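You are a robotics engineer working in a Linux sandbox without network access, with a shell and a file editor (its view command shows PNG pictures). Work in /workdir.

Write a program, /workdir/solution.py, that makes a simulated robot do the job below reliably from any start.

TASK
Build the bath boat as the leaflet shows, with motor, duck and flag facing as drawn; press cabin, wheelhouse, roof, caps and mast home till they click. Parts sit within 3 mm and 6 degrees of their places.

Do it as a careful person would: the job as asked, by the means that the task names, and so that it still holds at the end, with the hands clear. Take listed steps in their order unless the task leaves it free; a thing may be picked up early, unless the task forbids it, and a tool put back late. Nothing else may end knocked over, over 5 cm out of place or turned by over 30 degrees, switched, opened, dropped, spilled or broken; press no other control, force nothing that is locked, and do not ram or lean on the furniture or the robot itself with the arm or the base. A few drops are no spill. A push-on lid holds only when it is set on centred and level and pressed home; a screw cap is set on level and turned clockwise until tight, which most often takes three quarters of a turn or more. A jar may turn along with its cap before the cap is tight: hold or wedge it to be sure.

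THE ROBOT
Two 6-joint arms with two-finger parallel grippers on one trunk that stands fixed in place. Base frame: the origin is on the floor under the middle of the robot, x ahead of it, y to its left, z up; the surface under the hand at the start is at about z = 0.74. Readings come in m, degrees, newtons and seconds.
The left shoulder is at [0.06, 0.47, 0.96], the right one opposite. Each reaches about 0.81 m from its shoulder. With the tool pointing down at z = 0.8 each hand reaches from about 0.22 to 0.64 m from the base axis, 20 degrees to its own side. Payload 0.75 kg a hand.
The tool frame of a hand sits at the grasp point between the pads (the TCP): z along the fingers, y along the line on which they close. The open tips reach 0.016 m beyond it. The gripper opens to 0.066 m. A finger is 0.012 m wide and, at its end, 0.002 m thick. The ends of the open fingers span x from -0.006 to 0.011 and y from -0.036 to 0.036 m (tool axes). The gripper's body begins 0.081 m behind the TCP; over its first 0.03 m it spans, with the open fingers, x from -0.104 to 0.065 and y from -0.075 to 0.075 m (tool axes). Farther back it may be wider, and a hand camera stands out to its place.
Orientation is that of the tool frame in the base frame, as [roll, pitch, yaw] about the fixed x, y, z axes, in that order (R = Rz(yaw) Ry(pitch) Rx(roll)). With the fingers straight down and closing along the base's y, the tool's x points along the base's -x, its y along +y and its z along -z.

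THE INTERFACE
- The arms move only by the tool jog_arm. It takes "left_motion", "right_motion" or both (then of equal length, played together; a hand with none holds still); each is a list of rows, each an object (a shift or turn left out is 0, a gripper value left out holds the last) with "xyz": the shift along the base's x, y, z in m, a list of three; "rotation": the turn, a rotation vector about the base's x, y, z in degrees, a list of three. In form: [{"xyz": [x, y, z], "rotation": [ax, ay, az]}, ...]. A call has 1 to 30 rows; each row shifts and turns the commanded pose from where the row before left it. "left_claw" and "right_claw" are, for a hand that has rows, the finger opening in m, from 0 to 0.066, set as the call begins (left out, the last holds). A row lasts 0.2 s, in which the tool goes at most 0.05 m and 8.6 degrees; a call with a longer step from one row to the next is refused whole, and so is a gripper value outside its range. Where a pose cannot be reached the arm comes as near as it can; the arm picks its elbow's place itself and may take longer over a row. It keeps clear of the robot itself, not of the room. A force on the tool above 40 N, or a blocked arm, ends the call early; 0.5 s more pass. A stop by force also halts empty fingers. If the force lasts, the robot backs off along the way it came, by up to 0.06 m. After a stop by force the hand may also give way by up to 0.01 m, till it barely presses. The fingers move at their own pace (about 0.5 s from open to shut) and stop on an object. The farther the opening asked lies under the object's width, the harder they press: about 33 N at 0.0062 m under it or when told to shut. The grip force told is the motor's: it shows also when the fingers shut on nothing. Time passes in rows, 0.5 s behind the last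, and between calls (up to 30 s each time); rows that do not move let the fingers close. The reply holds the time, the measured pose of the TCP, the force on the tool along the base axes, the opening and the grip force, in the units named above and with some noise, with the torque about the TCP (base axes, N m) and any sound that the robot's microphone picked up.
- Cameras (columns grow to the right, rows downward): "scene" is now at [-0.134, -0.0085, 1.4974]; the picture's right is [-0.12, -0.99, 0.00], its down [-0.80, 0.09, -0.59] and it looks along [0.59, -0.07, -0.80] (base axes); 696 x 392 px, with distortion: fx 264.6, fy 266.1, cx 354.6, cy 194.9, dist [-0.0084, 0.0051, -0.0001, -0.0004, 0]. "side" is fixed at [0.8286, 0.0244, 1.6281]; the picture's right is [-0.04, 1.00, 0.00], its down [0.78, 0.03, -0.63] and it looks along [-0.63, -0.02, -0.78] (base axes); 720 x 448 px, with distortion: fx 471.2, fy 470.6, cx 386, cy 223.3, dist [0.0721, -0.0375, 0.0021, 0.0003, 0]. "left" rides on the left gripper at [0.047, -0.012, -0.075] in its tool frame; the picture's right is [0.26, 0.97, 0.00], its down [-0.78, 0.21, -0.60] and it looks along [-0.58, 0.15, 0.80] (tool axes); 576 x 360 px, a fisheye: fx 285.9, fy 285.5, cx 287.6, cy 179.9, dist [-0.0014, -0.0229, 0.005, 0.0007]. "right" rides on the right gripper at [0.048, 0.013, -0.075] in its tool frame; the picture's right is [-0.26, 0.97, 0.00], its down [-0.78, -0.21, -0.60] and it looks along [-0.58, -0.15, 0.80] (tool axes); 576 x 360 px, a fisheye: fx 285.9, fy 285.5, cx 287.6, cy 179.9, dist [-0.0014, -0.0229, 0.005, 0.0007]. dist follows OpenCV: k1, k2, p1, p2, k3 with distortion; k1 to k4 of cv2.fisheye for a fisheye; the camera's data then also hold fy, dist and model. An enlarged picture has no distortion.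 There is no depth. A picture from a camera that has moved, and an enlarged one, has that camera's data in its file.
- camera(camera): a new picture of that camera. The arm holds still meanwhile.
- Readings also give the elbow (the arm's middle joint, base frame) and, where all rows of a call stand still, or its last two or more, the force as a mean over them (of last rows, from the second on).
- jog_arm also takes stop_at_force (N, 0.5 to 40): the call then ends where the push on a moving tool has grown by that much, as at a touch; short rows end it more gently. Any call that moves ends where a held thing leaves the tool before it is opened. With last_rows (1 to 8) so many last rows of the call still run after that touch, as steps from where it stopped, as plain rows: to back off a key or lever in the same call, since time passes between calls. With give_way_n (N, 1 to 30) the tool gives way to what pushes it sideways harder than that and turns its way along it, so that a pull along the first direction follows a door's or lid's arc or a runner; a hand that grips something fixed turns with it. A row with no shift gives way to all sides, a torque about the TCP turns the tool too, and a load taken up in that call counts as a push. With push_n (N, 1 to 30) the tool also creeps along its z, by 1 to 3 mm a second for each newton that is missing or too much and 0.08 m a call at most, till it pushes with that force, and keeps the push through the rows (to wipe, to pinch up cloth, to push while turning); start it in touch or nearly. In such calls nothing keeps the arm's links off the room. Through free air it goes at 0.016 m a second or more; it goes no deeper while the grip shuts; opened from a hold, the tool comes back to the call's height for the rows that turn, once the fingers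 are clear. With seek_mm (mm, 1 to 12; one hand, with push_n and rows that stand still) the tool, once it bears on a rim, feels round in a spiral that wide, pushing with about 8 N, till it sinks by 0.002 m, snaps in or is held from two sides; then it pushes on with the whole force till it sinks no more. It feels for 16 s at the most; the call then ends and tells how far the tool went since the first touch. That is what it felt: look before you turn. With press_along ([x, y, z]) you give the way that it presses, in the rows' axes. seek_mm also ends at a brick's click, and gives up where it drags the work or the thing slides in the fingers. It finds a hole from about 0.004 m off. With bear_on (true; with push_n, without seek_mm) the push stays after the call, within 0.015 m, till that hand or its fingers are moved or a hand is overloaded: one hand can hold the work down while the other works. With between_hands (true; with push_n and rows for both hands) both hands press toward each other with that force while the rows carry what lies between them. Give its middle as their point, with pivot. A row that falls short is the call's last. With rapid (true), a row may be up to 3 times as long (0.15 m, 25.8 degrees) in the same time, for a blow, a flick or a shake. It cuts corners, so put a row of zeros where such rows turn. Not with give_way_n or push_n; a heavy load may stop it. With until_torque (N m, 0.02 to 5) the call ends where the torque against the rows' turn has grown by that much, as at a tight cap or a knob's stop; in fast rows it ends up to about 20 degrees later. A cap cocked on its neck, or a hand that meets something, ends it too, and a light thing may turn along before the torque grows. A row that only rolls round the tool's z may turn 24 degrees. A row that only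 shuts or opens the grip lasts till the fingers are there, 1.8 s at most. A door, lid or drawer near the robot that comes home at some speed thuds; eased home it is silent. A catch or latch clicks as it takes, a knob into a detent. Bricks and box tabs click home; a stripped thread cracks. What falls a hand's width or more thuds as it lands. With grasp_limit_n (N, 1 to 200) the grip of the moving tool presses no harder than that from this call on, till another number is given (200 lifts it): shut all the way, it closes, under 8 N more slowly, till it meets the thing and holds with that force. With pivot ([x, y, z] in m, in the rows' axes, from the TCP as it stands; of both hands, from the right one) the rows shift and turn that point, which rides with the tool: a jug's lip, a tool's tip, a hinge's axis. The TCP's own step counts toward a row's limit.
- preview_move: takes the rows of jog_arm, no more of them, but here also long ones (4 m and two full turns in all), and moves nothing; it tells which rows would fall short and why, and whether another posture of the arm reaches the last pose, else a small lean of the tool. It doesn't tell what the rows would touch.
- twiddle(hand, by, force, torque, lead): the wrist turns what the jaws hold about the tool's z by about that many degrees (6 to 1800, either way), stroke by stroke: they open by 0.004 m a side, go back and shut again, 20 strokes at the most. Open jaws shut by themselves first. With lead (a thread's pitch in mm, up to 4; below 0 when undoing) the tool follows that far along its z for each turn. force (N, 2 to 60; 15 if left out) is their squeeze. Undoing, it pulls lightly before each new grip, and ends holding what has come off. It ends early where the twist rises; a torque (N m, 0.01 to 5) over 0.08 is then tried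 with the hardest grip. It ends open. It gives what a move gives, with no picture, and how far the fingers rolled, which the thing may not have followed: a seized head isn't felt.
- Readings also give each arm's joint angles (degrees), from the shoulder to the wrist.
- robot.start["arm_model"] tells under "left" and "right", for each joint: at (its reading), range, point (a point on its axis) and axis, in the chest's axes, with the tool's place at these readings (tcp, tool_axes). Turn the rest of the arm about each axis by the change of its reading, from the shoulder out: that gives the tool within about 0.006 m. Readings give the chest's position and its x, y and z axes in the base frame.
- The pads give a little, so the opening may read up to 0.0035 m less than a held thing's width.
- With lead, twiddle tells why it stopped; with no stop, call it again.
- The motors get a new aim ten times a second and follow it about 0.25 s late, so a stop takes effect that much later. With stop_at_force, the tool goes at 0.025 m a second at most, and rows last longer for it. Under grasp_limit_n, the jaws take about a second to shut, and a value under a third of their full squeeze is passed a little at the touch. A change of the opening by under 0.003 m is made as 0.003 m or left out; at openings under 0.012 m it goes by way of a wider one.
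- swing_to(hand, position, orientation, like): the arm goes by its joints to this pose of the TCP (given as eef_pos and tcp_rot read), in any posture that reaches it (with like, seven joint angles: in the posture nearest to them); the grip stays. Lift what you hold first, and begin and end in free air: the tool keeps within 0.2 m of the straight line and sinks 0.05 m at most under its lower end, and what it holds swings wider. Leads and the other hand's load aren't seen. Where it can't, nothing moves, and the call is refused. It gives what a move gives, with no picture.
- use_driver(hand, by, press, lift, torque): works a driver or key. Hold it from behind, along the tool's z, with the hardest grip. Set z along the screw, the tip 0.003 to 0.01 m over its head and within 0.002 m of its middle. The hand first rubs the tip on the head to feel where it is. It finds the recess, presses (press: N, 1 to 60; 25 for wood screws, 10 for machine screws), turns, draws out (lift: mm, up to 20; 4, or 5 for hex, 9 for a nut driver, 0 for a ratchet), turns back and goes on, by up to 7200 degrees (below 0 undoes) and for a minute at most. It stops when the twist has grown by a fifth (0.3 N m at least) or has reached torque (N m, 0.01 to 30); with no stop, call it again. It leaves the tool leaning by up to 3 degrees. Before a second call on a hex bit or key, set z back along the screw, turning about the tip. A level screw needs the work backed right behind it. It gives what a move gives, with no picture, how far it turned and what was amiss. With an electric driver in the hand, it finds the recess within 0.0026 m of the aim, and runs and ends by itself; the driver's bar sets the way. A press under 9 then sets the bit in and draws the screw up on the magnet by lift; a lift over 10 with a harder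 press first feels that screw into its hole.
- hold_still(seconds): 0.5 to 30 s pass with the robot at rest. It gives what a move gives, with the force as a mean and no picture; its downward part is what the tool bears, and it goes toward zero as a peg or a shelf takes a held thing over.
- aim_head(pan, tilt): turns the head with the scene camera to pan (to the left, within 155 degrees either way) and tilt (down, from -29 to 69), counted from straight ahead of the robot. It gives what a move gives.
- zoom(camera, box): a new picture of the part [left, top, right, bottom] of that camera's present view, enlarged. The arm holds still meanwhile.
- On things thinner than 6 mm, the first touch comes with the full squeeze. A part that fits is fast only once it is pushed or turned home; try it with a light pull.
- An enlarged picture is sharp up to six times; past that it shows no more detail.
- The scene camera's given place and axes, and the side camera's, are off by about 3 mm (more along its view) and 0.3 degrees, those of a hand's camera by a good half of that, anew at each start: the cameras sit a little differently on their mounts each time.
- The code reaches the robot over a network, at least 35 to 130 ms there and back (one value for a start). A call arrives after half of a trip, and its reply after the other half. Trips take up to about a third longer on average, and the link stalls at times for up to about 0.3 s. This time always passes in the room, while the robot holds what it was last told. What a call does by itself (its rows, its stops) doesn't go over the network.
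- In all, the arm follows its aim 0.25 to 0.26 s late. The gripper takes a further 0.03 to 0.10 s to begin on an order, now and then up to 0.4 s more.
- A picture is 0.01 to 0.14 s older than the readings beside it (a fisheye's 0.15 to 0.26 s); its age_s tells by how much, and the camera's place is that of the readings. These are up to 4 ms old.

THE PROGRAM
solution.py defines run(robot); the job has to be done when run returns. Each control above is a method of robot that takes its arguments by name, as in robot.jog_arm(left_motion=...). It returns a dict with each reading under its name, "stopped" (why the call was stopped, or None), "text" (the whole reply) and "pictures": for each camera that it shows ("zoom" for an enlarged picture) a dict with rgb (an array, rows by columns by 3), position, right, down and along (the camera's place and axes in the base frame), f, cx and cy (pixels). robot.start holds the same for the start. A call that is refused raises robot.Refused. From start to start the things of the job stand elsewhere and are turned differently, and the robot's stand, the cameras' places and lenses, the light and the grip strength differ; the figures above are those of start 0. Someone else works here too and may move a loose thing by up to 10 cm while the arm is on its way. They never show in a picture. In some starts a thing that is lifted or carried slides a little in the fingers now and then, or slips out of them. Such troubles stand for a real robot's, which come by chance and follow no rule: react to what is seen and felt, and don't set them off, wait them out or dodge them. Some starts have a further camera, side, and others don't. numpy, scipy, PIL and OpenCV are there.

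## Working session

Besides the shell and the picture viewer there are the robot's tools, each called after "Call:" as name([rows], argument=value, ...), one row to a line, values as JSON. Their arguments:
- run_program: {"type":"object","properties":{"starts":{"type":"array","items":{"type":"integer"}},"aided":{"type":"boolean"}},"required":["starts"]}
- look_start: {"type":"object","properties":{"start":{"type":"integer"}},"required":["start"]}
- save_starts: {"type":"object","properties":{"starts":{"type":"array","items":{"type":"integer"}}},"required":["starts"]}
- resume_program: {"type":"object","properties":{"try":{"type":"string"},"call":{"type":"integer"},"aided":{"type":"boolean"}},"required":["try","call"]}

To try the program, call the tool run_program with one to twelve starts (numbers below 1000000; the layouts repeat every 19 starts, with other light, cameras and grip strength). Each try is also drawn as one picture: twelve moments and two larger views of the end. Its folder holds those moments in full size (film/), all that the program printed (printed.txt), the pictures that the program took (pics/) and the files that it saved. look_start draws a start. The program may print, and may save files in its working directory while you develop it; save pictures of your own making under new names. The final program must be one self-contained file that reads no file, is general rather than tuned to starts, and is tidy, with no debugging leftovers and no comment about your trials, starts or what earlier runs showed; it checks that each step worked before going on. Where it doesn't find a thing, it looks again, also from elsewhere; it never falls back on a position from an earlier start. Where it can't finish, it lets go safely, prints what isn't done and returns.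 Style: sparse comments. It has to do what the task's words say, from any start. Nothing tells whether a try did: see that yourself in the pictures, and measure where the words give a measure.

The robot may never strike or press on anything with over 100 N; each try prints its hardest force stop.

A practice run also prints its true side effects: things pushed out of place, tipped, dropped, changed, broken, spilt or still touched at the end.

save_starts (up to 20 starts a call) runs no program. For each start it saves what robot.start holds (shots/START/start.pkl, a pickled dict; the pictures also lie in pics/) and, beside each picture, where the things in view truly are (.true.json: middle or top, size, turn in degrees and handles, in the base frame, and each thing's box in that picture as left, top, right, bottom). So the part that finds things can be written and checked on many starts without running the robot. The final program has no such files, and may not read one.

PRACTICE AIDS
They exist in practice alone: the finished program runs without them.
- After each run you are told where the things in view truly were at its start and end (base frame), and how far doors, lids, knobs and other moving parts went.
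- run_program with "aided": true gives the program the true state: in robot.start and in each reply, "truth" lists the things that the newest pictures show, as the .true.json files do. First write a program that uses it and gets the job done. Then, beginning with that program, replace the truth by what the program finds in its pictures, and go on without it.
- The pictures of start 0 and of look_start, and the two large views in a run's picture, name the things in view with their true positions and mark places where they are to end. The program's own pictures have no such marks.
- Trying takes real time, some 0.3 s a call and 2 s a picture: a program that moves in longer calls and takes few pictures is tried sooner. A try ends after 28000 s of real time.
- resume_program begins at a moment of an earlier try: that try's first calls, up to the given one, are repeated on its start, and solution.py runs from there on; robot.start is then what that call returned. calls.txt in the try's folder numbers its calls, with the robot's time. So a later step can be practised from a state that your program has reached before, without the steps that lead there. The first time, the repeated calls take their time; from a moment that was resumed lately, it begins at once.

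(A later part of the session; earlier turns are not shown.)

```bash
cd /workdir && cat src/m_plan.py src/k_kin.py
```

```text
# ---------------------------------------------------------------- planning

PINCH = 3.8 * MM
EXTRA_MOVE = 2.5


@functools.lru_cache(None)
def surface(shape, spacing):
    """Points all over a shape, about so many mm apart."""
    points = []
    for a, b, c, d in shape.points[shape.quads]:
        u, v = (np.linspace(0, 1, int(max(norm(p), norm(q)) / (spacing * MM)) + 2)[:, None]
                for p, q in ((b - a, c - d), (d - a, c - b)))
        points.append(((a + u * (b - a)) + v[:, None] * ((d + u * (c - d)) - (a + u * (b - a)))).reshape(-1, 3))
    points = np.vstack(points)
    return points[np.unique(np.round(points / (0.8 * spacing * MM)), axis=0, return_index=True)[1]]


def finger_points(spacing, z0, z1):
    P = surface(FINGERS[1], spacing)
    P = P[(P[:, 2] > z0 * MM) & (P[:, 2] < z1 * MM)]
    return np.vstack([P, P * [1, -1, 1]]), np.repeat([EY, -EY], len(P), 0)


def placed(T, P, shifts=0):
    """Points of the tool's frame for many tool poses."""
    return (P + shifts) @ T[:, :3, :3].transpose(0, 2, 1) + T[:, None, :3, 3]


TIPS, SHANKS = finger_points(3, -6, 17), finger_points(7, -82, -6)


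def housing_points(side):
    return np.vstack([surface(shape, 16) for shape in (*HOUSING, LENS[side])])


class Relief:
    """The height of everything that stands on the table, on a millimetre grid. care scales all margins."""
    CORNER = np.array([0.0, -0.8])

    def __init__(self, bodies):
        self.care, self.maps = 1.0, {0: np.full((1600, 850), TABLE, np.float32)}
        quads = np.vstack([apply(T, s.points)[s.quads[s.normals @ T[2, :3] > -0.05]] for s, T in bodies])
        corners = np.round((quads[..., :2] - self.CORNER) / MM * 16).astype(np.int32)
        tops = quads[..., 2].max(1)
        for i in np.argsort(tops):
            cv2.fillConvexPoly(self.maps[0], corners[i], tops[i], shift=4)

    def grown(self, mm):
        if mm not in self.maps:
            side = 2 * int(0.7 * mm) + 1
            disc = cv2.getStructuringElement(cv2.MORPH_CROSS, (2 * mm + 2 - side,) * 2)
            self.maps[mm] = cv2.dilate(cv2.dilate(self.maps[0], np.ones((side, side))), disc)
        return self.maps[mm]

    def cells(self, P):
        x, y = ((P[..., k] - self.CORNER[k]) / MM + 0.5 for k in (0, 1))
        return y.astype(int).clip(0, 1599) * 850 + x.astype(int).clip(0, 849)

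    def clearance(self, P, *margins):
        """How high each set of points stays over the relief when that is grown sideways by each margin."""
        cells = self.cells(P)
        return [(P[..., 2] - self.grown(int(mm * self.care)).take(cells)).min(-1) for mm in margins]

    def flat_round(self):
        """For each cell, how far level ground reaches on all sides."""
        height = self.maps[0]
        flat = (self.grown(1) - height < 0.002) & (height < BOARD_TOP + 0.002)
        return cv2.distanceTransform(flat.astype(np.uint8), cv2.DIST_L2, 3) * MM


class Grasps:
    """All the ways to pinch a kind of part in which the hand stays clear of it: tool poses in the part's frame."""

    def __init__(self, kind):
        rows = []
        for grip, flip, a, depth in itertools.product(kind.grips, (1, -1), range(0, 360, 10), (12.5, 9.5)):
            y = flip * grip.axis
            z = rot(grip.axis * a * DEG) @ (-EZ if abs(y[2]) < 0.5 else -unit(grip.point))
            R = np.c_[np.cross(y, z), y, z]
            beak_hidden = (1 - R[0, 0]) / 2 * (kind is DUCK)
            rows.append((pose(grip.point - R @ [PINCH, 0, depth * MM], R), grip.width, grip.builds,
                         grip.cost + 0.25 * (depth > 11) + 1.5 * beak_hidden, depth * MM))
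        T, width, builds, cost, depth = (np.array(column) for column in zip(*rows))
        play = np.minimum(0.005, (0.066 - width) / 2)
        ok = np.array([self.clear(kind, *row) for row in zip(T, width, play)])
        self.T, self.width, self.builds, self.cost, self.depth, self.play = (
            column[ok] for column in (T, width, builds, cost, depth, play))

    def with_one_more(self, like, T):
        more = copy.copy(self)
        for name, column in vars(self).items():
            setattr(more, name, np.concatenate([column, [T if name == "T" else column[like]]]))
        return more

    @staticmethod
    def clear(kind, T, width, play):
        x, y, z = apply(inv(T), surface(kind.shape, 2.5)).T / MM
        near = (z < 17) & (np.abs(y) > width / MM / 2 + 0.4)
        x0, x1, inner, outer = (np.interp(z[near], FINGER[:, 0], FINGER[:, k]) for k in range(1, 5))
        out = np.abs(y[near]) - width / MM / 2
        touches = (x[near] > x0 - 1) & (x[near] < x1 + 1) & (out > inner + 0.4 + 1.6 * (kind is HULL))
        return z.min() > -60 and not np.any(touches & (out < outer + play / MM + 1))


grasps_of = functools.lru_cache(None)(Grasps)


def beyond(value, start, scale):
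    return np.maximum((value - start) / scale, 0) ** 2


def posture_cost(tool, T):
    q, kin = tool.joints_for(T), tool.kin
    bend = q[:, 2] - kin.crook + min(0, tool.offsets[2])
    pitch = q[:, 4] + min(0, tool.offsets[4])
    ok = np.all((q > kin.low + 7 * DEG) & (q < kin.high - 7 * DEG), 1) & (np.abs(q[:, 0]) < 120 * DEG)
    ok &= (bend > 22 * DEG) & (pitch > 15 * DEG) & (np.abs(q[:, 3]) < 150 * DEG)
    cost = (0.8 * beyond(bend, 45 * DEG, -23 * DEG) + 0.6 * beyond(pitch, 35 * DEG, -15 * DEG)
            + 0.3 * beyond(np.abs(q[:, 3]), 0, 90 * DEG) + 0.2 * beyond(np.abs(q[:, 5]), 90 * DEG, 90 * DEG))
    return np.where(ok, cost, np.inf)


def room_cost(relief, side, T, width, play):
    """Infinite where the hand would touch something, else the more the tighter it is."""
    wide = (width / 2 + play)[:, None, None]
    tips = np.concatenate([placed(T, TIPS[0], TIPS[1] * w) for w in (wide, width[:, None, None] / 2)], 1)
    tips = relief.clearance(tips, 2, 4, 9)
    shanks = relief.clearance(placed(T, SHANKS[0], SHANKS[1] * wide), 4, 7, 13)
    housing = relief.clearance(placed(T, housing_points(side)), 10, 15, 24)
    tight = [(a < least) | (b < 2 * least) | (c < over) for a, b, c, least, over in
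             zip(tips, shanks, housing, (0.0008, 0.001, 0.002), (0.005, 0.009, 0.016))]
    return np.where(tight[0], np.inf, 1.5 * tight[1] + 0.3 * tight[2])


def grasp_costs(arm, grasps, poses, relief, lift=0.03, seated=False, wanted=True):
    """What it costs an arm to hold a part at each of these poses with each grasp."""
    poses = np.array(poses)
    lean = np.arccos(-(poses[:, 2, :3] @ grasps.T[:, :3, 2].T).clip(-1, 1))
    slope = np.arcsin(np.abs(poses[:, 2, :3] @ grasps.T[:, :3, 1].T).clip(0, 1))
    i, j = np.nonzero((lean < 62 * DEG) & (slope < 28 * DEG) & wanted & (grasps.builds | (not seated)))
    T = poses[i] @ grasps.T[j]
    cost = np.maximum(posture_cost(arm.tool, T), posture_cost(arm.tool, pose(lift * EZ) @ T))
    cost += (5 if seated else 1) * beyond(lean[i, j], 0, 45 * DEG) + beyond(slope[i, j], 0, 20 * DEG) + grasps.cost[j]
    open_ones = np.flatnonzero(np.isfinite(cost))
    for k in np.array_split(open_ones, len(open_ones) // 300 + 1):
        cost[k] += room_cost(relief, arm.side, T[k], grasps.width[j[k]], grasps.play[j[k]])
    table = np.full(lean.shape, np.inf)
    table[i, j] = cost
    return table


class Move:
    def __init__(self, arm, grasps, index, goal, final, cost):
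        self.arm, self.index, self.goal, self.final, self.cost = arm, index, goal, final, cost
        self.grasp, self.width = grasps.T[index], grasps.width[index]
        self.opening = self.width + 2 * grasps.play[index]
        self.pinch = np.array([PINCH, 0, grasps.depth[index]])


def plan(arms, kind, start, goals, relief, stops=(), entry=0.0, seated=False, goal_costs=0.0, hold=None, shunned=()):
    """The first move on the cheapest way from the start to one of the goals, maybe by way of stops, or None.

    hold: the move whose grasp is already made. shunned: moves that went wrong."""
    grasps = grasps_of(kind)
    if hold:
        actual = inv(hold.arm.held.local)
        slid = gap(actual, grasps.T[hold.index])[:3]
        grasps = grasps.with_one_more(hold.index, shifted(actual, unit(slid) * min(norm(slid), 0.003)))
    n = len(grasps.T)

    def costs(poses, wanted=True, **more):
        wanted = np.broadcast_to(wanted, n * len(arms)).reshape(-1, n)
        return np.hstack([grasp_costs(arm, grasps, poses, relief, wanted=w, **more) for arm, w in zip(arms, wanted)])

    if hold:
        first = np.where(np.arange(n * len(arms)) == n * arms.index(hold.arm) + n - 1, 0, np.inf)
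    else:
        first = costs([start])[0]
    if np.isinf(first).all():
        return None
    alike = np.zeros((len(arms), n))
    for move in shunned:
        alike[arms.index(move.arm)] += 1.5 * ((grasps.T[:, :3, :3] * move.grasp[:3, :3]).sum((1, 2)) > 2.6)
    last = costs(goals, True if len(stops) else np.isfinite(first), lift=entry + 0.02, seated=seated)
    tables, places = [last + np.reshape(goal_costs, (-1, 1)) + alike.ravel()], [goals]
    if len(stops):
        between = costs(stops)
        for _ in range(2):
            tables.append(between + (between + tables[-1].min(0)).min(1)[:, None] + EXTRA_MOVE)
            places.append(stops)
    totals = [table + first + (0 if hold else alike.ravel()) for table in tables]
    k = int(np.argmin([total.min() for total in totals]))
    i, j = np.unravel_index(totals[k].argmin(), totals[k].shape)
    if np.isinf(totals[k][i, j]):
        return None
    move = Move(arms[j // n], grasps, j % n, places[k][i], k == 0, totals[k][i, j])
    move.index = hold.index if hold else move.index
    return move


def levelled(kind, down):
    """The nearest direction that points down when a part lies flat."""
    ways = [EZ, -EZ] + ([unit(down * [1, 1, 0])] if kind.rolls else [EX, -EX, EY, -EY])
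    return max(ways, key=lambda way: way @ down)


def resting(shape, down, yaw, spot):
    R = rz(yaw) @ align(down, -EZ)
    return pose([*(spot - R @ shape.middle)[:2], spot[2] - (shape.convex @ R[2]).min()], R)


def free_spots(arms, relief, inside, radius, count=4):
    """Level, open places on the table for setting a part down, some for each arm."""
    P = np.dstack(np.meshgrid(np.arange(0.24, 0.6, 0.01), np.arange(-0.6, 0.6, 0.01), [0.0])).reshape(-1, 3)
    P = P[inside(P)]
    cells = relief.cells(P)
    P[:, 2] = relief.maps[0].take(cells)
    low = relief.maps[0] < BOARD_TOP + 0.003
    room = cv2.distanceTransform(low.astype(np.uint8), cv2.DIST_L2, 3).take(cells) * MM
    level_enough = relief.flat_round().take(cells) > radius + 0.008
    spots = []
    for arm in arms:
        reach = np.linalg.norm((P - arm.kin.shoulder)[:, :2], axis=1)
        cost = beyond(room - radius, 0.07, -0.035) + beyond(reach, 0.42, 0.08) + beyond(reach, 0.34, -0.08)
        cost[~level_enough | (reach > 0.62)] = np.inf
        for _ in range(count):
            if np.isfinite(cost).any():
                spots.append(P[cost.argmin()])
                cost[np.linalg.norm(P - spots[-1], axis=1) < 0.06] = np.inf
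    return spots


def on_hull(seat):
    mate = next((s for s in STEPS if s.kind is seat.mate), None)
    return on_hull(mate) @ seat.local if mate else seat.local


def berths(arms, hull, parts, relief, inside):
    """Poses of the hull on the bare table, with what it costs to build there, best first."""
    grid = itertools.product(np.arange(0.27, 0.46, 0.015), np.arange(-0.12, 0.121, 0.015), range(0, 360, 15))
    poses = np.array([hull] + [pose([x, y, TABLE], rz(a * DEG)) for x, y, a in grid])
    outline = surface(HULL.shape, 8)
    outline = placed(poses, outline[outline[:, 2] < 0.014] * [1, 1, 0] + 0.004 * EZ)
    near, fair, wide = (c > 0 for c in relief.clearance(outline, 8, 20, 35))
    cost = np.where(near & inside(outline).all(1), 1.5 * ~fair + 0.7 * ~wide, np.inf)
    cost[0] = min(cost[0], 2.2)
    for seat in STEPS:
        part = next(T for kind, T in parts if kind is seat.kind)
        shoulder = min((arm.kin.shoulder for arm in arms), key=lambda p: norm(p - part[:3, 3]))
        wrist = (poses @ on_hull(seat))[:, :3, 3] + (seat.entry + 0.03 + arms[0].kin.hand) * EZ
        cost += beyond(np.linalg.norm(wrist - shoulder, axis=1), 0.545, 0.04) + beyond(wrist[:, 0], 0.29, -0.05)
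    cost[1:] += EXTRA_MOVE
    best = np.argsort(cost)[:60]
    best = best[np.isfinite(cost[best])]
    return poses[best], cost[best], best == 0


# ---------------------------------------------------------------- the arms' geometry

class Kinematics:
    """Closed-form model of one arm: waist, shoulder, elbow and a three-axis wrist."""

    def __init__(self, model, chest):
        used = [0, 1, 3, 4, 5, 6]
        points = np.array(model["point"])[used]
        self.shoulder = points[1] + np.round(chest, 3)
        side = float(np.sign(model["axis"][0][2]))
        self.signs = np.array([side, 1, 1, side, 1, side])
        limits = np.radians(np.array(model["range"])[used]) * self.signs[:, None]
        self.low, self.high = limits.min(1), limits.max(1)
        upper = points[2] - points[1]
        self.upper = norm(upper)
        out = rz(side * model["at"][0] * DEG) @ EX
        self.crook = math.atan2(upper @ out, upper[2]) - model["at"][1] * DEG
        self.fore = norm(points[4] - points[2])
        self.hand = norm(np.array(model["tcp"]) - points[4])

    def chain(self, q):
        R0 = rz(q[0])
        R2 = R0 @ ry(q[1] + q[2])
        R3 = R2 @ rz(q[3])
        R = R3 @ ry(q[4]) @ rz(q[5])
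        elbow = self.shoulder + self.upper * (R0 @ ry(q[1] + self.crook))[:, 2]
        wrist = elbow + self.fore * R2[:, 2]
        axes = np.array([EZ, R0[:, 1], R0[:, 1], R2[:, 2], R3[:, 1], R[:, 2]])
        points = np.array([self.shoulder, self.shoulder, elbow, wrist, wrist, wrist])
        return pose(wrist + self.hand * R[:, 2], R), axes, points

    def forward(self, q):
        return self.chain(q)[0]

    def jacobian(self, q):
        T, axes, points = self.chain(q)
        return np.vstack([np.cross(axes, T[:3, 3] - points).T, axes.T])

    def solve(self, T):
        """Joint angles for any number of tool poses; out of reach, the elbow is straight."""
        x, y, z = np.moveaxis(T[..., :3, 3] - self.hand * T[..., :3, 2] - self.shoulder, -1, 0)
        c = np.clip((x * x + y * y + z * z - self.upper ** 2 - self.fore ** 2) / (2 * self.upper * self.fore), -1, 1)
        waist, bend = np.arctan2(y, x), np.arccos(c)
        lean = np.arctan2(np.hypot(x, y), z) - np.arctan2(self.fore * np.sin(bend), self.upper + self.fore * c)
        cw, sw, cp, sp = np.cos(waist), np.sin(waist), np.cos(lean + bend), np.sin(lean + bend)
        forearm = np.stack([cw * cp, sw * cp, -sp, -sw, cw, 0 * c, cw * sp, sw * sp, cp], -1)
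        W = forearm.reshape(*c.shape, 3, 3) @ T[..., :3, :3]
        return np.stack([waist, lean - self.crook, bend + self.crook, np.arctan2(W[..., 1, 2], W[..., 0, 2]),
                         np.arccos(W[..., 2, 2].clip(-1, 1)), np.arctan2(W[..., 2, 1], -W[..., 2, 0])], -1)

    def nearest(self, T, near):
        return near + wrap(self.solve(T) - near)
```

```bash
cd /workdir && cat src/c_parts.py
```

```text
# ---------------------------------------------------------------- the kit

def hull_shape():
    half = [(-80, -42), (55.4, -42), (85.5, -35), (110.5, -19)]
    outline = np.array(half + [(125.4, 0)] + [(x, -y) for x, y in half[::-1]])
    pockets = [rect(-47.1, -13.1, -13, 13), circle(12, 18.2)]
    s = Shape().loft([level(outline, 0), level(outline, 30)], BLUE)
    s.cover(outline, 30, BLUE, pockets).cover(outline, 0, BLUE, up=False)
    for pocket in pockets:
        s.loft([level(pocket, 30), level(pocket, 14)], BLUE).cover(pocket, 14, BLUE)
    for x, y in itertools.product((-56.9, 40.9), (-21.7, 21.7)):
        s.prism([(square(2.95, x, y), 30), (square(2.95, x, y), 34.2), (square(1.5, x, y), 37.3)], BLUE)
    s.lathe([(7.8, 30), (7.8, 46.3), (4.4, 46.3), (4.4, 30), (0, 30)], BLUE, pose([90.4, 0, 0]))
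    for y in ((-32.1, -26.2), (26.2, 32.1)):
        s.box(-125.7, -80, *y, 12.8, 31.1, BLUE)
        for foot, tip in (((-125.7, -116.2), (-125.7, -119)), ((-108.9, -99.5), (-106.1, -99.5))):
            s.prism([(rect(*foot, *y), 31.1), (rect(*foot, *y), 40.1), (rect(*tip, *y), 45.3)], BLUE)
    rail = outline + 0.55 * unit(outline - np.c_[np.minimum(outline[:, 0], 70), np.zeros(9)])
    rail[[0, -1], 0] += 1.5
    for a, b in zip(rail, rail[1:]):
        s.lathe([(1.2, 0), (1.2, norm(b - a))], WHITE, pose([*a, 22.3], align(EZ, np.r_[b - a, 0])), n=12)
    return s


def motor_shape():
    body = rect(-16, 16, -12, 12)
    gear = circle(1, n=24) * np.where(np.arange(24) % 2, 7.1, 5.8)[:, None] - [7, 0]
    s = Shape().prism([(rect(-14.5, 14.5, -10.5, 10.5), 0), (body, 3), (body, 30)], GREEN)
    return s.loft([level(gear, 30), level(gear, 32.3), level(0 * gear - [7, 0], 32.3)], WHITE)


def ballast_shape():
    return Shape().lathe([(0, 0), (9.5, 0), (11, 1.5), (11, 28.8), (9.5, 30.3), (0, 30.3)], STEEL)


def wheel_shape():
    s = Shape().lathe([(5.5, -19), (5.5, 19)], RED, n=16)
    for T in (None, pose(R=rx(math.pi))):
        s.lathe([(0, 19.1), (27, 19.1), (27, 22), (0, 22)], RED, T, n=40)
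        s.lathe([(3, 22), (3, 34.5), (2.4, 35), (0, 35)], STEEL, T, n=16)
    for k in range(8):
        s.box(4, 26, -1, 1, -19.1, 19.1, RED, pose(R=rz(k * 45 * DEG)))
    return s


def cabin_shape():
    outer, inner = rect(-55, 55, -28, 28), rect(-52.3, 52.3, -25.3, 25.3)
    s = Shape().loft([level(inner, 23), level(inner, 0), level(outer, 0), level(outer, 26)], WHITE)
    s.cover(outer, 26, WHITE).cover(inner, 23, WHITE, up=False)
    for x in (-40, -10):
        s.lathe([(3.9, 26), (3.9, 78), (2.8, 79.2), (0, 79.2)], WHITE, pose([x, 0, 0]), n=20)
    for x, side in itertools.product(range(-40, 41, 20), (1, -1)):
        s.lathe([(5, 0), (0, 0)], NAVY, pose([x, side * 28.2, 13], rx(-side * 90 * DEG)), n=16)
    return s


def deck_shape():
    corners = np.repeat([[52, 23], [-52, 23], [-52, -23], [52, -23]], 5, 0)
    a = (np.arange(20) // 5 + np.arange(20) % 5 / 4) * 90 * DEG
    outline = corners + 6 * np.c_[np.cos(a), np.sin(a)]
    holes = [circle(4.5, x, n=20) for x in (-40, -10)]
    s = Shape().loft([level(outline, 0), level(outline, 8)], BROWN, smooth=True)
    s.cover(outline, 8, BROWN, holes).cover(outline, 0, BROWN, holes, up=False)
    for hole in holes:
        s.loft([level(hole, 8), level(hole, 0)], BROWN)
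    s.prism([(square(13.8, 34), 8), (square(13.8, 34), 11.9), (square(12.4, 34), 13.9)], BROWN)
    return s.lathe([(3, 13.9), (3, 20.8), (1.7, 22), (0, 22)], BROWN, pose([34, 0, 0]), n=16)


def duck_shape():
    s = Shape().lathe([(0, 9), (3.4, 9), (3.4, 1), (4.4, 0), (8.4, 0), (8.4, 1)], YELLOW, n=24)
    s.lathe([(8.4, 1), (8.4, 8.5), (8, 12), (5.6, 14.6), (4, 15)], YELLOW, smooth=True, n=24)
    s.lathe([(4, 14.5), (6.8, 16.5), (7.3, 19), (6.8, 21.6), (4.2, 24.8)], YELLOW, smooth=True, n=24)
    s.lathe([(0, 24.8), (5.4, 24.8), (5.4, 27.1), (0, 27.1)], WHITE, n=24)
    for y in (-3.6, 3.6):
        s.lathe([(0, -1), (0.8, -0.5), (0.8, 0.5), (0, 1)], BLACK, pose([5.85, y, 21.2]), smooth=True, n=8)
    return s.box(5, 10.8, -2.8, 2.8, 17.2, 19.3, ORANGE)


def wheelhouse_shape():
    s = Shape()
    for low, high in ((0, 16), (36.2, 42)):
        s.loft([level(square(a), z) for a, z in ((14.25, low), (17, low), (17, high), (14.25, high), (14.25, low))], WHITE)
    for k in range(4):
        s.box(13.1, 17, 13.1, 17, 16, 36.2, WHITE, pose(R=rz(k * 90 * DEG)))
    return s


def roof_shape():
    s = Shape().prism([(square(20), 6.4), (square(20), 13.8), (square(18.8), 15)], RED)
    return s.prism([(square(12.5), 0), (square(14), 2), (square(14), 6.4)], RED)


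def funnel_shape():
    profile = [(5.2, 0), (11, 0), (11, 12.85), (11, 23.15), (11, 36), (5.2, 36), (4.4, 35), (4.4, 1), (5.2, 0)]
    return Shape().lathe(profile, lambda k, _: RED if k == 2 else BLACK)


def cap_shape():
    profile = [(0, 9.5), (4.2, 9.5), (4.2, 1), (5.2, 0), (12, 0), (12, 12.4), (11.6, 12.9), (7.9, 12.9), (0, 12.9)]
    return Shape().lathe(profile, lambda k, _: BLACK if k == 7 else ORANGE)


def ring_shape():
    profile = [(13.67 + 5.07 * math.cos(a), 5.05 + 5.07 * math.sin(a)) for a in np.arange(17) * 22.5 * DEG]
    return Shape().lathe(profile, lambda _, i: WHITE if i % 9 < 3 else ORANGE, smooth=True, n=36)


def mast_shape():
    flag = np.array([[-3.6, 70.4], [-3.6, 90], [-28.1, 80]])
    s = Shape().lathe([(0, 0), (2.6, 0), (3.9, 1.2), (3.9, 38), (8.5, 38), (8.5, 52), (3.9, 52),
                       (3.9, 91.4), (3.3, 92), (0, 92)], WHITE, n=20)
    return s.prism([(flag, -0.85), (flag, 0.85)], GREEN, pose(R=rx(90 * DEG)))


def board_shape(rails):
    s = Shape().box(-135, 135, -125, 125, 0, 8, GREY)
    if rails:
        return s.box(50, 100, 88, 92, 8, 14, GREY).box(50, 100, 48, 52, 8, 14, GREY)
    return s.lathe([(8.5, 8), (8.5, 24), (4.5, 24), (4.5, 8)], GREY, pose([93, -86, 0]), n=16)


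def tray_shape():
    s = Shape().box(-130, 130, -84, 84, 0, 8, WHITE)
    for y in (-63, -21, 21, 63):
        s.box(-103, -72, y - 7, y + 7, 8, 20, ANY)
    return s


def leaflet_shape():
    return Shape().prism([(rect(0, 3, -210, 210), z) for z in range(0, 298, 27)], WHITE, pose([0, 0, 1.5], ry(30 * DEG)))


def stand_shape():
    s = Shape().box(-240, 178, -605, 605, 600, 835, HAND)
    for y in (-470, 470):
        s.lathe([(110, 835), (110, 882), (88, 882), (88, 910), (65, 910), (65, 970), (0, 970)], HAND, pose([60, y, 0]), n=16)
    return s


# A finger's sections: z, then from and to along the tool's x, and outward from its pad.
FINGER = np.array([(-81, -12, 30, 6, 27), (-70, -17, 30.5, 6, 30), (-61, -22, 32, 6, 32), (-56, -24, 33.5, 6, 32),
                   (-51, -23, 30, 6, 31), (-46, -22, 23.5, 6, 28), (-41, -21.2, 20.2, 5.5, 27),
                   (-25, -15.6, 17.0, 3.96, 19.86), (16, -1.2, 8.85, 0, 1.55)])


def finger_shape(side):
    s = Shape().prism([(rect(a, b, *sorted((side * c, side * d))), z) for z, a, b, c, d in FINGER], HAND)
    s.box(-22, 5, *sorted((side * 6, side * 28)), -81, -56, HAND).done()
    s.edges = s.edges[s.points[s.edges[:, :2], 2].min(1) > -0.026]
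    s.creased = np.zeros(len(s.edges), bool)
    return s


def slab(profile, y0, y1):
    """A block of the hand, from its outline in the tool's x and z."""
    outline = np.array(profile, float)
    outline = outline[ConvexHull(outline).vertices]
    return Shape().prism([(outline, -y1), (outline, -y0)], HAND, pose(R=rx(90 * DEG))).done()


FINGERS = {side: finger_shape(side) for side in (1, -1)}
HOUSING = [slab([(-27, -81), (40, -81), (46, -108), (-32, -108)], -77, 77),
           slab([(-36, -108), (24, -108), (30, -210), (-30, -210)], -30, 30),
           slab([(-102, -97), (-112, -121), (-72, -143), (-33, -136), (-33, -120)], -24, 24)]
LENS = {side: slab([(57, -68), (67, -84), (48, -100), (38, -84)], -13 * side - 14, -13 * side + 14) for side in (1, -1)}
BACKDROP = Shape().box(0, 1200, -1000, 1000, 690, 700, WOOD).done()
UNSEEN = Shape().box(178, 800, -800, 800, 700, 860, ANY).done()
STAND = stand_shape().done()


def tipped(lean, side=0):
    """The direction, in a part's own axes, that points down when it lies so."""
    return rz(side * DEG) @ np.array([math.sin(lean * DEG), 0, -math.cos(lean * DEG)])


def about(point, R):
    return pose(np.multiply(point, MM), R) @ pose(np.multiply(point, -MM))


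class Grip:
    """Where the fingertips pinch a part, along which line, and how wide it is there."""

    def __init__(self, point, axis, width, builds=True, cost=0.0):
        self.point, self.axis, self.width = np.multiply(point, MM), np.array(axis, float), width * MM
        self.builds, self.cost = builds, cost


def all_round(z, width, **more):
    return [Grip([0, 0, z], rz(a * DEG) @ EY, width, **more) for a in range(0, 180, 15)]


def both_ways(z, along_x, along_y, **more):
    return [Grip([0, 0, z], EX, along_x, **more), Grip([0, 0, z], EY, along_y, **more)]


class Kind:
    """rests: how it can lie, best way first. folds: turns about z in which it looks the same, and in which it fits.

    twins: turns after which it looks nearly the same."""

    def __init__(self, name, shape, paint, grips=(), rests=((0, 0),), folds=(1, 1), flips=False, twins=()):
        self.name, self.shape, self.paint, self.grips = name, shape.done(), paint, grips
        self.rests = [tipped(*rest) for rest in rests]
        self.folds, self.twins, self.rolls = folds[0], twins, len(grips) >= 12
        self.fits = [pose(R=rz(2 * math.pi * k / folds[1])) for k in range(folds[1])]
        if flips:
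            self.fits += [S @ about(self.shape.middle / MM, rx(math.pi)) for S in self.fits]


def spins(*degrees):
    return [pose(R=rz(a * DEG)) for a in degrees]


SIDES = [(90, a) for a in range(0, 360, 90)]
HULL = Kind("hull", hull_shape(), BLUE,
            [Grip([-2.4, 0, 24], EX, 21.4)] + [Grip([18.2, y, 24], EY, 32, cost=0.5) for y in (-26, 26)])
MOTOR = Kind("motor", motor_shape(), GREEN, both_ways(21.5, 32, 24) + both_ways(16, 32, 24, builds=False),
             [(0, 0), *SIDES, (180, 0)],
             twins=[about([0, 0, 15], ry(a * 90 * DEG) @ rz(b * math.pi)) for a in range(4) for b in (0, 1)][1:])
BALLAST = Kind("ballast", ballast_shape(), STEEL,
               all_round(21.5, 22) + all_round(8.5, 22) + all_round(15, 22, builds=False),
               [(0, 0), (90, 0)], (24, 24), True)
WHEEL = Kind("paddle wheel", wheel_shape(), RED,
             [Grip(rz(a * DEG) @ [19.5, 0, 0], EZ, 44) for a in range(0, 360, 15)]
             + all_round(29, 6, builds=False) + all_round(-29, 6, builds=False),
             [(90, 0), (90, 22), (26, 0), (26, 22)], (8, 24), True, spins(15, 30))
CABIN = Kind("cabin", cabin_shape(), WHITE,
             [Grip([0, 0, 14], EY, 56)] + [Grip([-25, 0, z], EX, 37.8, builds=False) for z in (40, 52)],
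             [(0, 0), (90, 90), (90, 270)], twins=spins(180))
DECK = Kind("deck", deck_shape(), BROWN, [Grip([x, 0, 5], EY, 58, cost=abs(x) / 20) for x in (0, -20, 20)]
            + [Grip([34, 0, 19.3], rz(a * DEG) @ EX, 6, builds=False) for a in (0, -25, 25)],
            twins=spins(180))
DUCK = Kind("duck", duck_shape(), YELLOW, all_round(6, 16.6) + all_round(9, 16.6, builds=False),
            [(0, 0)] + [(97, a) for a in range(60, 301, 60)])
DUCK_TURNS = spins(*range(0, 360, 5))
WHEELHOUSE = Kind("wheelhouse", wheelhouse_shape(), WHITE, both_ways(10, 34, 34), [(0, 0), (90, 0), (180, 0)], (4, 4),
                  twins=[about([0, 0, 21], rx(math.pi))])
ROOF = Kind("roof", roof_shape(), RED, both_ways(10.5, 40, 40), [(0, 0), (90, 0), (180, 0)], (4, 4))
FUNNEL = Kind("funnel", funnel_shape(), BLACK, all_round(22, 22) + all_round(14, 22), [(0, 0), (90, 0)], (24, 24), True)
CAP = Kind("cap", cap_shape(), ORANGE, all_round(6, 24) + all_round(9, 24, cost=0.3),
           [(0, 0), (90, 0), (180, 0)], (24, 24), twins=[about([0, 0, 6.45], rx(math.pi))])
RING = Kind("life ring", ring_shape(), ORANGE, all_round(5, 36.4) + all_round(6.3, 36.4, cost=1.0), [(0, 0)], (4, 24), True, spins(30, 60))
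MAST = Kind("mast", mast_shape(), WHITE,
            all_round(45, 17) + [grip for z in (27, 61) for grip in all_round(z, 7.8, builds=False, cost=1.0)],
            [(90, a) for a in (80, 110, 250, 280)], twins=spins(*range(40, 360, 40)))
BOARDS = [Kind("board", board_shape(rails), GREY) for rails in (True, False)]
TRAY = Kind("cable tray", tray_shape(), WHITE)
LEAFLET = Kind("leaflet", leaflet_shape(), WHITE)


class Seat:
    """Where a part belongs on its mate, and whether it clicks.

    Heights above that: entry, where it first touches; caught, where it is surely in; clear, where it has room."""

    def __init__(self, kind, mate, place, entry, clicks=False, R=None, clear=0, bite=2.8):
        self.kind, self.mate, self.local, self.clicks = kind, mate, pose(np.multiply(place, MM), R), clicks
        self.entry, self.caught, self.clear = entry * MM, (entry - bite) * MM, max(entry, clear) * MM


STEPS = [Seat(MOTOR, HULL, (-30.1, 0, 14), 16), Seat(BALLAST, HULL, (18.2, 0, 14), 16),
         Seat(WHEEL, HULL, (-112.5, 0, 34.1), 14, R=rx(90 * DEG)), Seat(CABIN, HULL, (-8, 0, 30), 7.5, True, clear=16, bite=4.3),
         Seat(DECK, CABIN, (0, 0, 26), 53), Seat(DUCK, DECK, (34, 0, 14), 8),
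         Seat(WHEELHOUSE, DECK, (34, 0, 8), 6, True, clear=24), Seat(ROOF, WHEELHOUSE, (0, 0, 35.6), 6.4, True),
         Seat(FUNNEL, CABIN, (-40, 0, 34), 45), Seat(FUNNEL, CABIN, (-10, 0, 34), 45),
         Seat(CAP, CABIN, (-40, 0, 70), 9.2, True), Seat(CAP, CABIN, (-10, 0, 70), 9.2, True),
         Seat(RING, HULL, (90.4, 0, 30), 16), Seat(MAST, HULL, (90.4, 0, 30), 16, True)]
```

```bash
cd /workdir && cat hooks.py snd.py mk.sh exp/all.py ck.py mc.py ed.py; cat src/l_belief.py
```

```text
# ---- dev hooks
import pickle, time, traceback, os
from PIL import Image
np.set_printoptions(precision=2, suppress=True, linewidth=220)
LOG = open("log.txt", "w")
STATE = dict(n=0, calls=0, fits=[], reply=None)
def log(*a): print(f"[{STATE['calls']}]", *a, file=LOG, flush=True)
class Proxy:
    def __init__(s, robot): s._r = robot; s.start = robot.start; s.Refused = robot.Refused
    def __getattr__(s, name):
        f = getattr(s._r, name)
        def call(**k):
            STATE['calls'] += 1
            r = f(**k); STATE['reply'] = r
            if name == 'jog_arm':
                known = ('time_s', 'left_', 'right_', 'chest', 'head pan', 'left joints', 'right joints')
                extra = [l for l in r['text'].split('\n') if not l.startswith(known)]
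                if extra or r['stopped']: log('   TEXT', r['stopped'], extra)
            return r
        return call
def wrap_method(cls, name, after=None, before=None):
    old = getattr(cls, name)
    def new(self, *a, **k):
        if before: before(self, *a, **k)
        r = old(self, *a, **k)
        if after: after(self, r, *a, **k)
        return r
    setattr(cls, name, new)
def mmdeg(d): return np.round(d[:3] / MM, 1).tolist(), np.round(d[3:] / DEG, 1).tolist()
def after_follow(s, r, path, pace=0.04, touching=False):
    e = gap(s.kin.forward(path[-1]), s.kin.forward(s.tool.q))
    log(f"  {s.name[0]} go p{np.round(s.tool.T[:3, 3], 4).tolist()} off", *mmdeg(e), 'F', np.round(s.force).astype(int).tolist(), f'w{s.width * 1000:.1f}',
        'T' * touching, 'q', np.round(s.tool.q / DEG).astype(int).tolist() if pace > .02 else ''.join('-0+'[int(round(t)) + 1] for t in s.taken))
wrap_method(Arm, 'follow', after_follow)
SENDS = []
def before_send(s, orders, **k): STATE['pre'] = (s.order, s.tool.q, s.sag, time.process_time())
def after_send(s, r, orders, **k): SENDS.append(dict(arm=s.name, call=STATE['calls'], pre=STATE['pre'], orders=np.array(orders), q=s.tool.q, force=s.force, t=STATE['reply']['time_s'], held=s.held and s.held.name, opts=k, want=STATE.pop('want', None)))
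wrap_method(Arm, 'send', after_send, before_send)
wrap_method(Arm, 'follow', None, lambda s, path, pace=0.04, touching=False: STATE.update(want=(path[-1], touching, pace)))
wrap_method(Arm, 'grip', lambda s, r, w: log(f"  {s.name[0]} grip {w * 1000:.1f} -> {s.width * 1000:.1f} F", np.round(s.force).astype(int).tolist(), STATE['reply'][s.name + '_finger_force']))
def after_track(s, fit, view, camera, group, hiding, beat=0):
    if fit is None: return
    name = getattr(group[0], 'name', 'fingers')
    STATE['fits'].append((name, fit, view.project(fit.outline.P)[0] if False else fit.outline.locate(fit.drawing.view)[1] * view.f / fit.drawing.view.f, group))
    log(f"    fit {name:12} {'ok ' if fit.taken else 'BAD'} e{fit.edges:.2f} p{fit.paint:.1f} n{fit.length} m{fit.change @ fit.prior @ fit.change:.0f}", *mmdeg(fit.change))
wrap_method(Bench, 'track', after_track)
def before_look(s, arm, *focus):
    STATE['fits'] = []; STATE['n'] += 1; log(f"  LOOK {STATE['n']} {arm.name[0]}", [t.name for t in focus])
    STATE['t0'] = time.process_time()
TRUE = {'hull': 'toy boat hull', 'motor': 'clockwork motor', 'ballast': 'ballast weight', 'paddle wheel': 'paddle wheel', 'cabin': 'boat cabin', 'deck': 'upper deck', 'duck': 'duck captain', 'wheelhouse': 'wheelhouse', 'roof': 'wheelhouse roof', 'funnel': 'boat funnel', 'cap': 'funnel cap', 'life ring': 'toy life ring', 'mast': 'flag mast'}
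def after_look(s, seen, arm, *focus):
    view = s.view; view.T = arm.camera.T
    im = np.ascontiguousarray(view.rgb).copy()
    im = cv2.resize(im, None, fx=1.5, fy=1.5, interpolation=cv2.INTER_CUBIC)
    taken = {id(g[0]): f.taken for _, f, _, g in STATE['fits']}
    items = [t for t in s.things if t.known and t is not s.arms[arm is s.arms[0]].held] + arm.fingers
    for t in items:
        if visible_share(view, [t.body], []) == 0: continue
        o = Drawing(view, [t.body] + in_line(view, t.body, [u.body for u in items if u is not t]), 1, 200).outline(120)
        col = {True: (0, 255, 0), False: (255, 0, 0), None: (0, 255, 255)}[taken.get(id(t))]
        for p in (view.project(o.P)[0] + .5) * 1.5 - .5:
            cv2.circle(im, (int(p[0] * 16), int(p[1] * 16)), 10, col, -1, cv2.LINE_AA, 4)
    cv2.putText(im, f"{STATE['n']} {arm.name} call {STATE['calls']}", (3, 16), 0, 0.6, (255, 255, 0), 2)
    Image.fromarray(im).save(f"look{STATE['n']:03d}.jpg", quality=88)
    pickle.dump(dict(T=view.T, f=view.f, centre=view.centre, arm=arm.name, width=arm.width, tool=arm.tool.T, q=arm.tool.q, call=STATE['calls'],
                     jpg=cv2.imencode('.png', view.rgb)[1], truth=STATE['reply'].get('truth'), held=arm.held and s.things.index(arm.held),
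                     things=[(t.name, t.T, t.known, t.built) for t in s.things]), open(f"look{STATE['n']:03d}.pkl", 'wb'))
    tr = STATE['reply'].get('truth') or []
    for t in set(focus) & set(seen):
        c = [u for u in tr if u['name'] == TRUE[t.name]]
        H = t.relative_to(arm.tool); sd = np.sqrt(np.diag(H @ s.belief.P @ H.T))
        u = min(c, key=lambda u: norm(u['centre'] - t.middle)) if c else None
        log(f"    = {t.name} at", np.round(t.middle, 4).tolist(), f"yaw {heading(t.T) / DEG:.1f} tilt {angle(t.T[:3, 2], EZ) / DEG:.1f} sd", *mmdeg(sd),
            *(['true', u['centre'], u['yaw'], u['tilt']] if u else []))
    if s.caution: log('    offsets', arm.tool.offsets / DEG, 'cam', *mmdeg(gap(arm.mount, arm.camera.local)), f"cpu {time.process_time() - STATE['t0']:.1f}")
wrap_method(Bench, 'look', after_look, before_look)
wrap_method(Bench, 'search', lambda s, r, view, t, *a: log('  search', t.name, t.known, np.round(t.middle, 3).tolist(), f"tilt {angle(t.T[:3, 2], EZ) / DEG:.0f}"))
wrap_method(Bench, 'find_again', lambda s, r, view, arm, t, first: log('    find_again', t.name, bool(r and r.taken)))
wrap_method(Bench, 'lose', None, lambda s, t: log('LOSE', t.name))
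wrap_method(Bench, 'turn_to', None, lambda s, v, a, t, T: log('    turn_to', t.name, *mmdeg(gap(t.T, T))))
def after_overview(s, view, *a): Image.fromarray(view.rgb).save(f"over{STATE['calls']:04d}.jpg", quality=85)
wrap_method(Bench, 'overview', after_overview)
_trouble = Trouble.__init__
def trouble_init(s, *a): log('TROUBLE', *a); _trouble(s, *a)
Trouble.__init__ = trouble_init
def after_plan(s, m, part, seat):
    if not m: return log('NOPLAN', part.name)
    log(f"PLAN {part.name} {m.arm.name} final {m.final} cost {m.cost:.1f} lean {angle((part.T @ m.grasp)[:3, 2], -EZ) / DEG:.0f}->{angle((m.goal @ m.grasp)[:3, 2], -EZ) / DEG:.0f} w{m.width * 1000:.0f} goal", np.round(m.goal[:3, 3], 3).tolist(), 'hold' * bool(s.hold), f't {STATE["reply"]["time_s"] if "time_s" in STATE["reply"] else 0}')
if 'Builder' in globals():
    wrap_method(Builder, 'next_move', after_plan)
    wrap_method(Builder, 'pick', None, lambda s, p, m: log('PICK', p.name))
    wrap_method(Builder, 'insert', lambda s, r, p, *a: log('PUT done, snapped', p.snapped), lambda s, p, m, seat: log('PUT', p.name))
    wrap_method(Builder, 'set_down', None, lambda s, p, m: log('SETDOWN', p.name))
    wrap_method(Builder, 'let_go', None, lambda s: log('LETGO'))
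    wrap_method(Builder, 'dragged', None, lambda s, pl: log('  DRAG', np.round(pl.offset / MM, 1).tolist()))
    wrap_method(Builder, 'sits', lambda s, r, p, seat: log('SITS', p.name, r, *mmdeg(s.misfit(p, seat))))
    wrap_method(Builder, 'install', lambda s, r, seat: STATE.setdefault('done', []).append(seat.kind.name))
    wrap_method(Placing, '__init__', lambda s, r, *a: STATE.update(placing=s))
    wrap_method(Builder, 'release', None, lambda s, pl: (log(f'  RELEASE at {pl.height * 1000:.1f}'), STATE.update(placing=None)))
    def hh(s): return f"h {STATE['placing'].height * 1000:.1f}" if STATE.get('placing') and s.held else ''
    def lateral(s): return mmdeg(np.r_[STATE['placing'].offset, s.miss(*STATE['placing'].aim(0), s.tool.q)[0][3:]])
    def after_steer(s, r, goal, point=np.zeros(3), *a, **k):
        if r: log('      miss', *mmdeg(s.miss(goal, point, s.tool.q)[0]), hh(s))
    wrap_method(Arm, 'steer', after_steer)
    wrap_method(Arm, 'press', lambda s, r, f: log(f'  press {f}', np.round(s.force, 1).tolist(), hh(s), lateral(s), f'w{s.width * 1000:.1f}', 'CLICK' * s.clicked))
    wrap_method(Arm, 'shake', lambda s, r, p, f: log(f'  shake {f}', np.round(s.force).tolist(), hh(s), lateral(s), 'CLICK' * s.clicked))
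    wrap_method(Builder, 'engage', lambda s, r, pl: log('  ENGAGED aside', pl.aside / MM), lambda s, pl: log(f'  ENGAGE entry {pl.entry * 1000:.1f}'))
    # checkpoints
    import io
    def singletons():
        d = {}
        for n, v in globals().items():
            if isinstance(v, (Kind, Shape, type)) : d[n] = v
            if isinstance(v, Kind): d[n + '.shape'] = v.shape
        for i, v in enumerate(BOARDS): d[f'B{i}'] = v; d[f'B{i}.shape'] = v.shape
        return d
    def save_state(s, name):
        ids = {id(v): n for n, v in singletons().items()}; ids[id(s.robot)] = 'robot'
        class P(pickle.Pickler):
            def persistent_id(self, o): return ids.get(id(o))
        view, s.view = getattr(s, 'view', None), None
        with open(name, 'wb') as f: P(f).dump((s, STATE['calls'], STATE['n'], STATE.get('step')))
        s.view = view
    def load_state(name, robot):
        d = singletons(); d['robot'] = robot
        class U(pickle.Unpickler):
            def persistent_load(self, n): return d[n]
        s, STATE['calls'], STATE['n'], STATE['step'] = U(open(name, 'rb')).load()
        return s
    def before_install(s, seat):
        STATE['step'] = STEPS.index(seat); log(f"STEP {STATE['step']} {seat.kind.name} call {STATE['calls']}")
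        try: save_state(s, f"ck{STATE['step']:02d}.pkl")
        except Exception as e: log('no checkpoint', repr(e))
    wrap_method(Builder, 'install', None, before_install)
    def after_held(s, r, arm, part, mate=None):
        if arm.held and STATE.get('placing'): log('    in hand', *mmdeg(gap(inv(s.hold.grasp), arm.held.local)), 'offset', np.round(STATE['placing'].offset / MM, 1).tolist(), f"tilt {STATE['placing'].tilt / DEG:.1f}")
    wrap_method(Builder, 'inspect', after_held)
for extra in globals().get('MORE_HOOKS', []): extra()
_run = run
def run(robot):
    t0 = time.time()
    try: _run(Proxy(robot))
    except Exception: log(traceback.format_exc()); print(traceback.format_exc()[-700:])
    pickle.dump(SENDS, open('sends.pkl', 'wb'))
    print(f"done {len(STATE.get('done', []))} calls {STATE['calls']} looks {STATE['n']} real {time.time() - t0:.0f}s cpu {time.process_time():.0f}s")
import pickle,sys,numpy as np
np.set_printoptions(precision=2,suppress=True,linewidth=200,floatmode='fixed')
S=pickle.load(open(f'runs/{sys.argv[1]}/sends.pkl','rb'))
for s in S:
    if int(sys.argv[2])<=s['call']<=int(sys.argv[3]) and len(s['orders']):
        d=np.degrees;w=s['want']
        print(s['call'],'q0',d(s['pre'][1][1:3]),'want',w and d(w[0][1:3]),'order',d(s['orders'][-1][1:3]),'got',d(s['q'][1:3]),'sag',d(s['pre'][2]),'T'*bool(w and w[1]),s['force'].round())
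#!/bin/bash
# dev build: pieces, an optional override, hooks
cd /workdir; cat src/*.py $1 hooks.py > solution.py; python -c "import ast;ast.parse(open('solution.py').read())"
def build(self):
    self.survey(); self.tour(); self.caution = 0; self.berth()
    for seat in STEPS:
        try: self.install(seat)
        except Trouble as t:
            print("FAILED", t)
            if self.hold or seat.kind in (CABIN, DECK): raise
Builder.build=build
import pickle, sys, os, glob, numpy as np
G = {'__name__': 'sol'}
src = ''.join(open(f).read() for f in sorted(glob.glob('/workdir/src/*.py')))
exec(compile(src, 'sol', 'exec'), G); globals().update({k: v for k, v in G.items() if not k.startswith('__')})
np.set_printoptions(precision=2, suppress=True, linewidth=200)
def load(run, step):
    d = {'robot': None}
    for n, v in G.items():
        d[n] = v
        if isinstance(v, Kind): d[n + '.shape'] = v.shape
    for i, v in enumerate(BOARDS): d[f'B{i}'] = v; d[f'B{i}.shape'] = v.shape
    class U(pickle.Unpickler):
        def persistent_load(self, n): return d[n]
    return U(open(f'/workdir/runs/{run}/ck{step:02d}.pkl', 'rb')).load()[0]
from ck import *
from scipy.spatial import cKDTree
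import time
rng=np.random.default_rng(1); out=[]
def fix(b):
    b.uneasy=False
    for t in b.things: t.doubted=False
    for a in b.arms: a.landed=False
    b.hold=None; b.shunned=[]
    for a in b.arms: a.held=None
    return b
if __name__=='__main__':
  for rep in range(2):
    for s in range(19,31):
        run=f'019_start{s}'
        for step in range(14):
            if not os.path.exists(f'runs/{run}/ck{step:02d}.pkl'): continue
            b=fix(load(run,step)); seat=STEPS[step]
            if not all(t.built for t in b.things if t.kind is seat.mate and t is not b.hull) or not all(t.known for t in b.things): continue
            part=[t for t in b.things if t.kind is seat.kind and not t.built][0]
            if part.parent or part.kind is MAST: continue
            T0=part.T; z0=ground(apply(T0,part.shape.convex),b.fixtures)
            tree=cKDTree(np.vstack([apply(o.T,surface(o.shape,3))[:,:2] for o in b.things if o is not part]+[P[P[:,2]>BOARD_TOP+.002,:2] for P in (apply(T,surface(sh,3)) for sh,T in b.fixtures[1:])]))
            for k in range(50):
                a=rng.random()*6.283; d=rng.uniform(.06,.1)*np.array([np.cos(a),np.sin(a),0]); T=shifted(T0,d); P=apply(T,surface(part.shape,3))
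                gapp=min(tree.query(P[:,:2])[0].min(),P[:,0].min()-.178)
                if gapp>.012 and (ground(apply(T,part.shape.convex),b.fixtures)==z0).all(): break
            else: continue
            part.local=T; t0=time.time(); m=b.next_move(part,seat)
            print(run,step,part.name,np.round(part.middle,3),round(gapp*1000),m and round(m.cost,1),round(time.time()-t0),flush=True)
            out.append((run,step,b.things.index(part),T,m and m.cost)); pickle.dump(out,open('mc.pkl','wb'))
def sub(f,a,b):
    s=open(f).read();assert s.count(a)==1,(f,a,s.count(a));open(f,'w').write(s.replace(a,b))
def between(f,a,b,new):
    s=open(f).read();i=s.index(a);j=s.index(b,i+1) if b else len(s);open(f,'w').write(s[:i]+new+s[j:])


# ---------------------------------------------------------------- what is believed to be where

def lever(p):
    """Takes a motion (shift of the origin, turn) to the same motion told at the point p."""
    M = np.eye(6)
    M[:3, 3:] = -skew(p)
    return M


class Belief:
    """A Kalman filter over the errors of all frames: the arms' joints, the cameras and the things."""

    def __init__(self):
        self.frames, self.P = [], np.zeros((0, 0))

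    def add(self, frame, doubt):
        self.frames.append(frame)
        self.P = block_diag(self.P, doubt)
        return slice(len(self.P) - 6, len(self.P))

    def shift(self, x):
        for frame in self.frames:
            frame.correct(x[frame.slot])

    def observe(self, H, residual, spread):
        gain = self.P @ H.T @ np.linalg.inv(H @ self.P @ H.T + np.diag(np.square(spread)))
        self.shift(gain @ residual)
        self.narrow(gain @ H @ self.P)

    def absorb(self, H, doubt, fit, final=True):
        gain = self.P @ H.T @ np.linalg.inv(doubt)
        self.shift(gain @ fit.change)
        if final:
            self.narrow(gain @ (doubt - np.linalg.inv(fit.information + np.linalg.inv(doubt))) @ gain.T)

    def narrow(self, gained):
        self.P -= (gained + gained.T) / 2


class Frame:
    """A pose within its parent, whose error is a shift of its pivot and a turn about that, in the parent's axes."""

    def __init__(self, belief, local, doubt, parent=None, pivot=(0, 0, 0)):
        self.belief, self.local, self.parent, self.pivot = belief, local, parent, np.array(pivot, float)
        self.slot = belief.add(self, doubt)

    @property
    def T(self):
        return self.parent.T @ self.local if self.parent else self.local

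    def own_jacobian(self):
        R = self.parent.T[:3, :3] if self.parent else np.eye(3)
        return lever(-apply(self.T, self.pivot)) @ block_diag(R, R)

    def jacobian(self):
        J = self.parent.jacobian() if self.parent else np.zeros((6, len(self.belief.P)))
        J[:, self.slot] = self.own_jacobian()
        return J

    def correct(self, error):
        p = apply(self.local, self.pivot)
        self.local = pose(p + error[:3], rot(error[3:])) @ pose(-p) @ self.local

    def relative_to(self, other):
        return lever(apply(self.T, self.pivot)) @ (self.jacobian() - (other.jacobian() if other else 0))

    def loosen(self, doubt):
        self.belief.P[self.slot, self.slot] += doubt

    def reset(self, T, doubt, parent=None):
        self.parent, self.local = parent, inv(parent.T) @ T if parent else T
        P = self.belief.P
        P[self.slot], P[:, self.slot] = 0, 0
        self.loosen(doubt)

    def hand_over(self, parent):
        T, J = self.T, self.jacobian() - (parent.jacobian() if parent else 0)
        self.parent, self.local = parent, inv(parent.T) @ T if parent else T
        A = np.eye(len(self.belief.P))
        A[self.slot] = np.linalg.solve(self.own_jacobian(), J)
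        self.belief.P = A @ self.belief.P @ A.T


class Tool(Frame):
    """A hand's true pose: the joint readings plus an offset each, on a base that stands a little off."""

    def __init__(self, belief, kin):
        self.kin, self.q, self.offsets = kin, np.zeros(6), np.zeros(6)
        base = Frame(belief, np.eye(4), doubts(2, 2, 0.5, 1), pivot=kin.shoulder)
        super().__init__(belief, np.eye(4), np.diag(np.square(np.array([1, 1.2, 1.5, 2.5, 2.5, 2.5]) * DEG)), base)

    def read(self, q):
        self.loosen(np.eye(6) * (0.035 * DEG) ** 2 * norm(q - self.q) / (30 * DEG))
        self.q = q
        self.local = self.kin.forward(q + self.offsets)

    def own_jacobian(self):
        _, axes, points = self.kin.chain(self.q + self.offsets)
        axes, points = axes @ self.parent.T[:3, :3].T, apply(self.parent.T, points)
        return np.vstack([np.cross(points, axes).T, axes.T])

    def correct(self, error):
        self.offsets = self.offsets + error
        self.local = self.kin.forward(self.q + self.offsets)

    def at(self, q):
        return self.parent.T @ self.kin.forward(q + self.offsets)

    def joints_for(self, T):
        return self.kin.solve(inv(self.parent.T) @ T) - self.offsets


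class Thing(Frame):
    """known: it is where it is believed to be. placed: it has been seen at all. sure: no twin pose is likelier."""

    def __init__(self, belief, kind):
        super().__init__(belief, np.eye(4), np.eye(6), pivot=kind.shape.middle)
        self.kind, self.shape, self.name = kind, kind.shape, kind.name
        self.known = self.placed = self.sure = self.doubted = self.rested = self.built = self.snapped = False
        self.hunch, self.wrong, self.facing = None, [], 0.0

    def rides_on(self, other):
        return self.parent is other or (isinstance(self.parent, Thing) and self.parent.rides_on(other))

    def loosen(self, doubt):
        axis = self.local[:3, 2] * (self.kind.folds == 24)
        keep = block_diag(np.eye(3), np.eye(3) - np.outer(axis, axis))
        super().loosen(keep @ doubt @ keep)

    @property
    def body(self):
        return self.shape, self.T

    @property
    def middle(self):
        return middle(self.shape, self.T)
```

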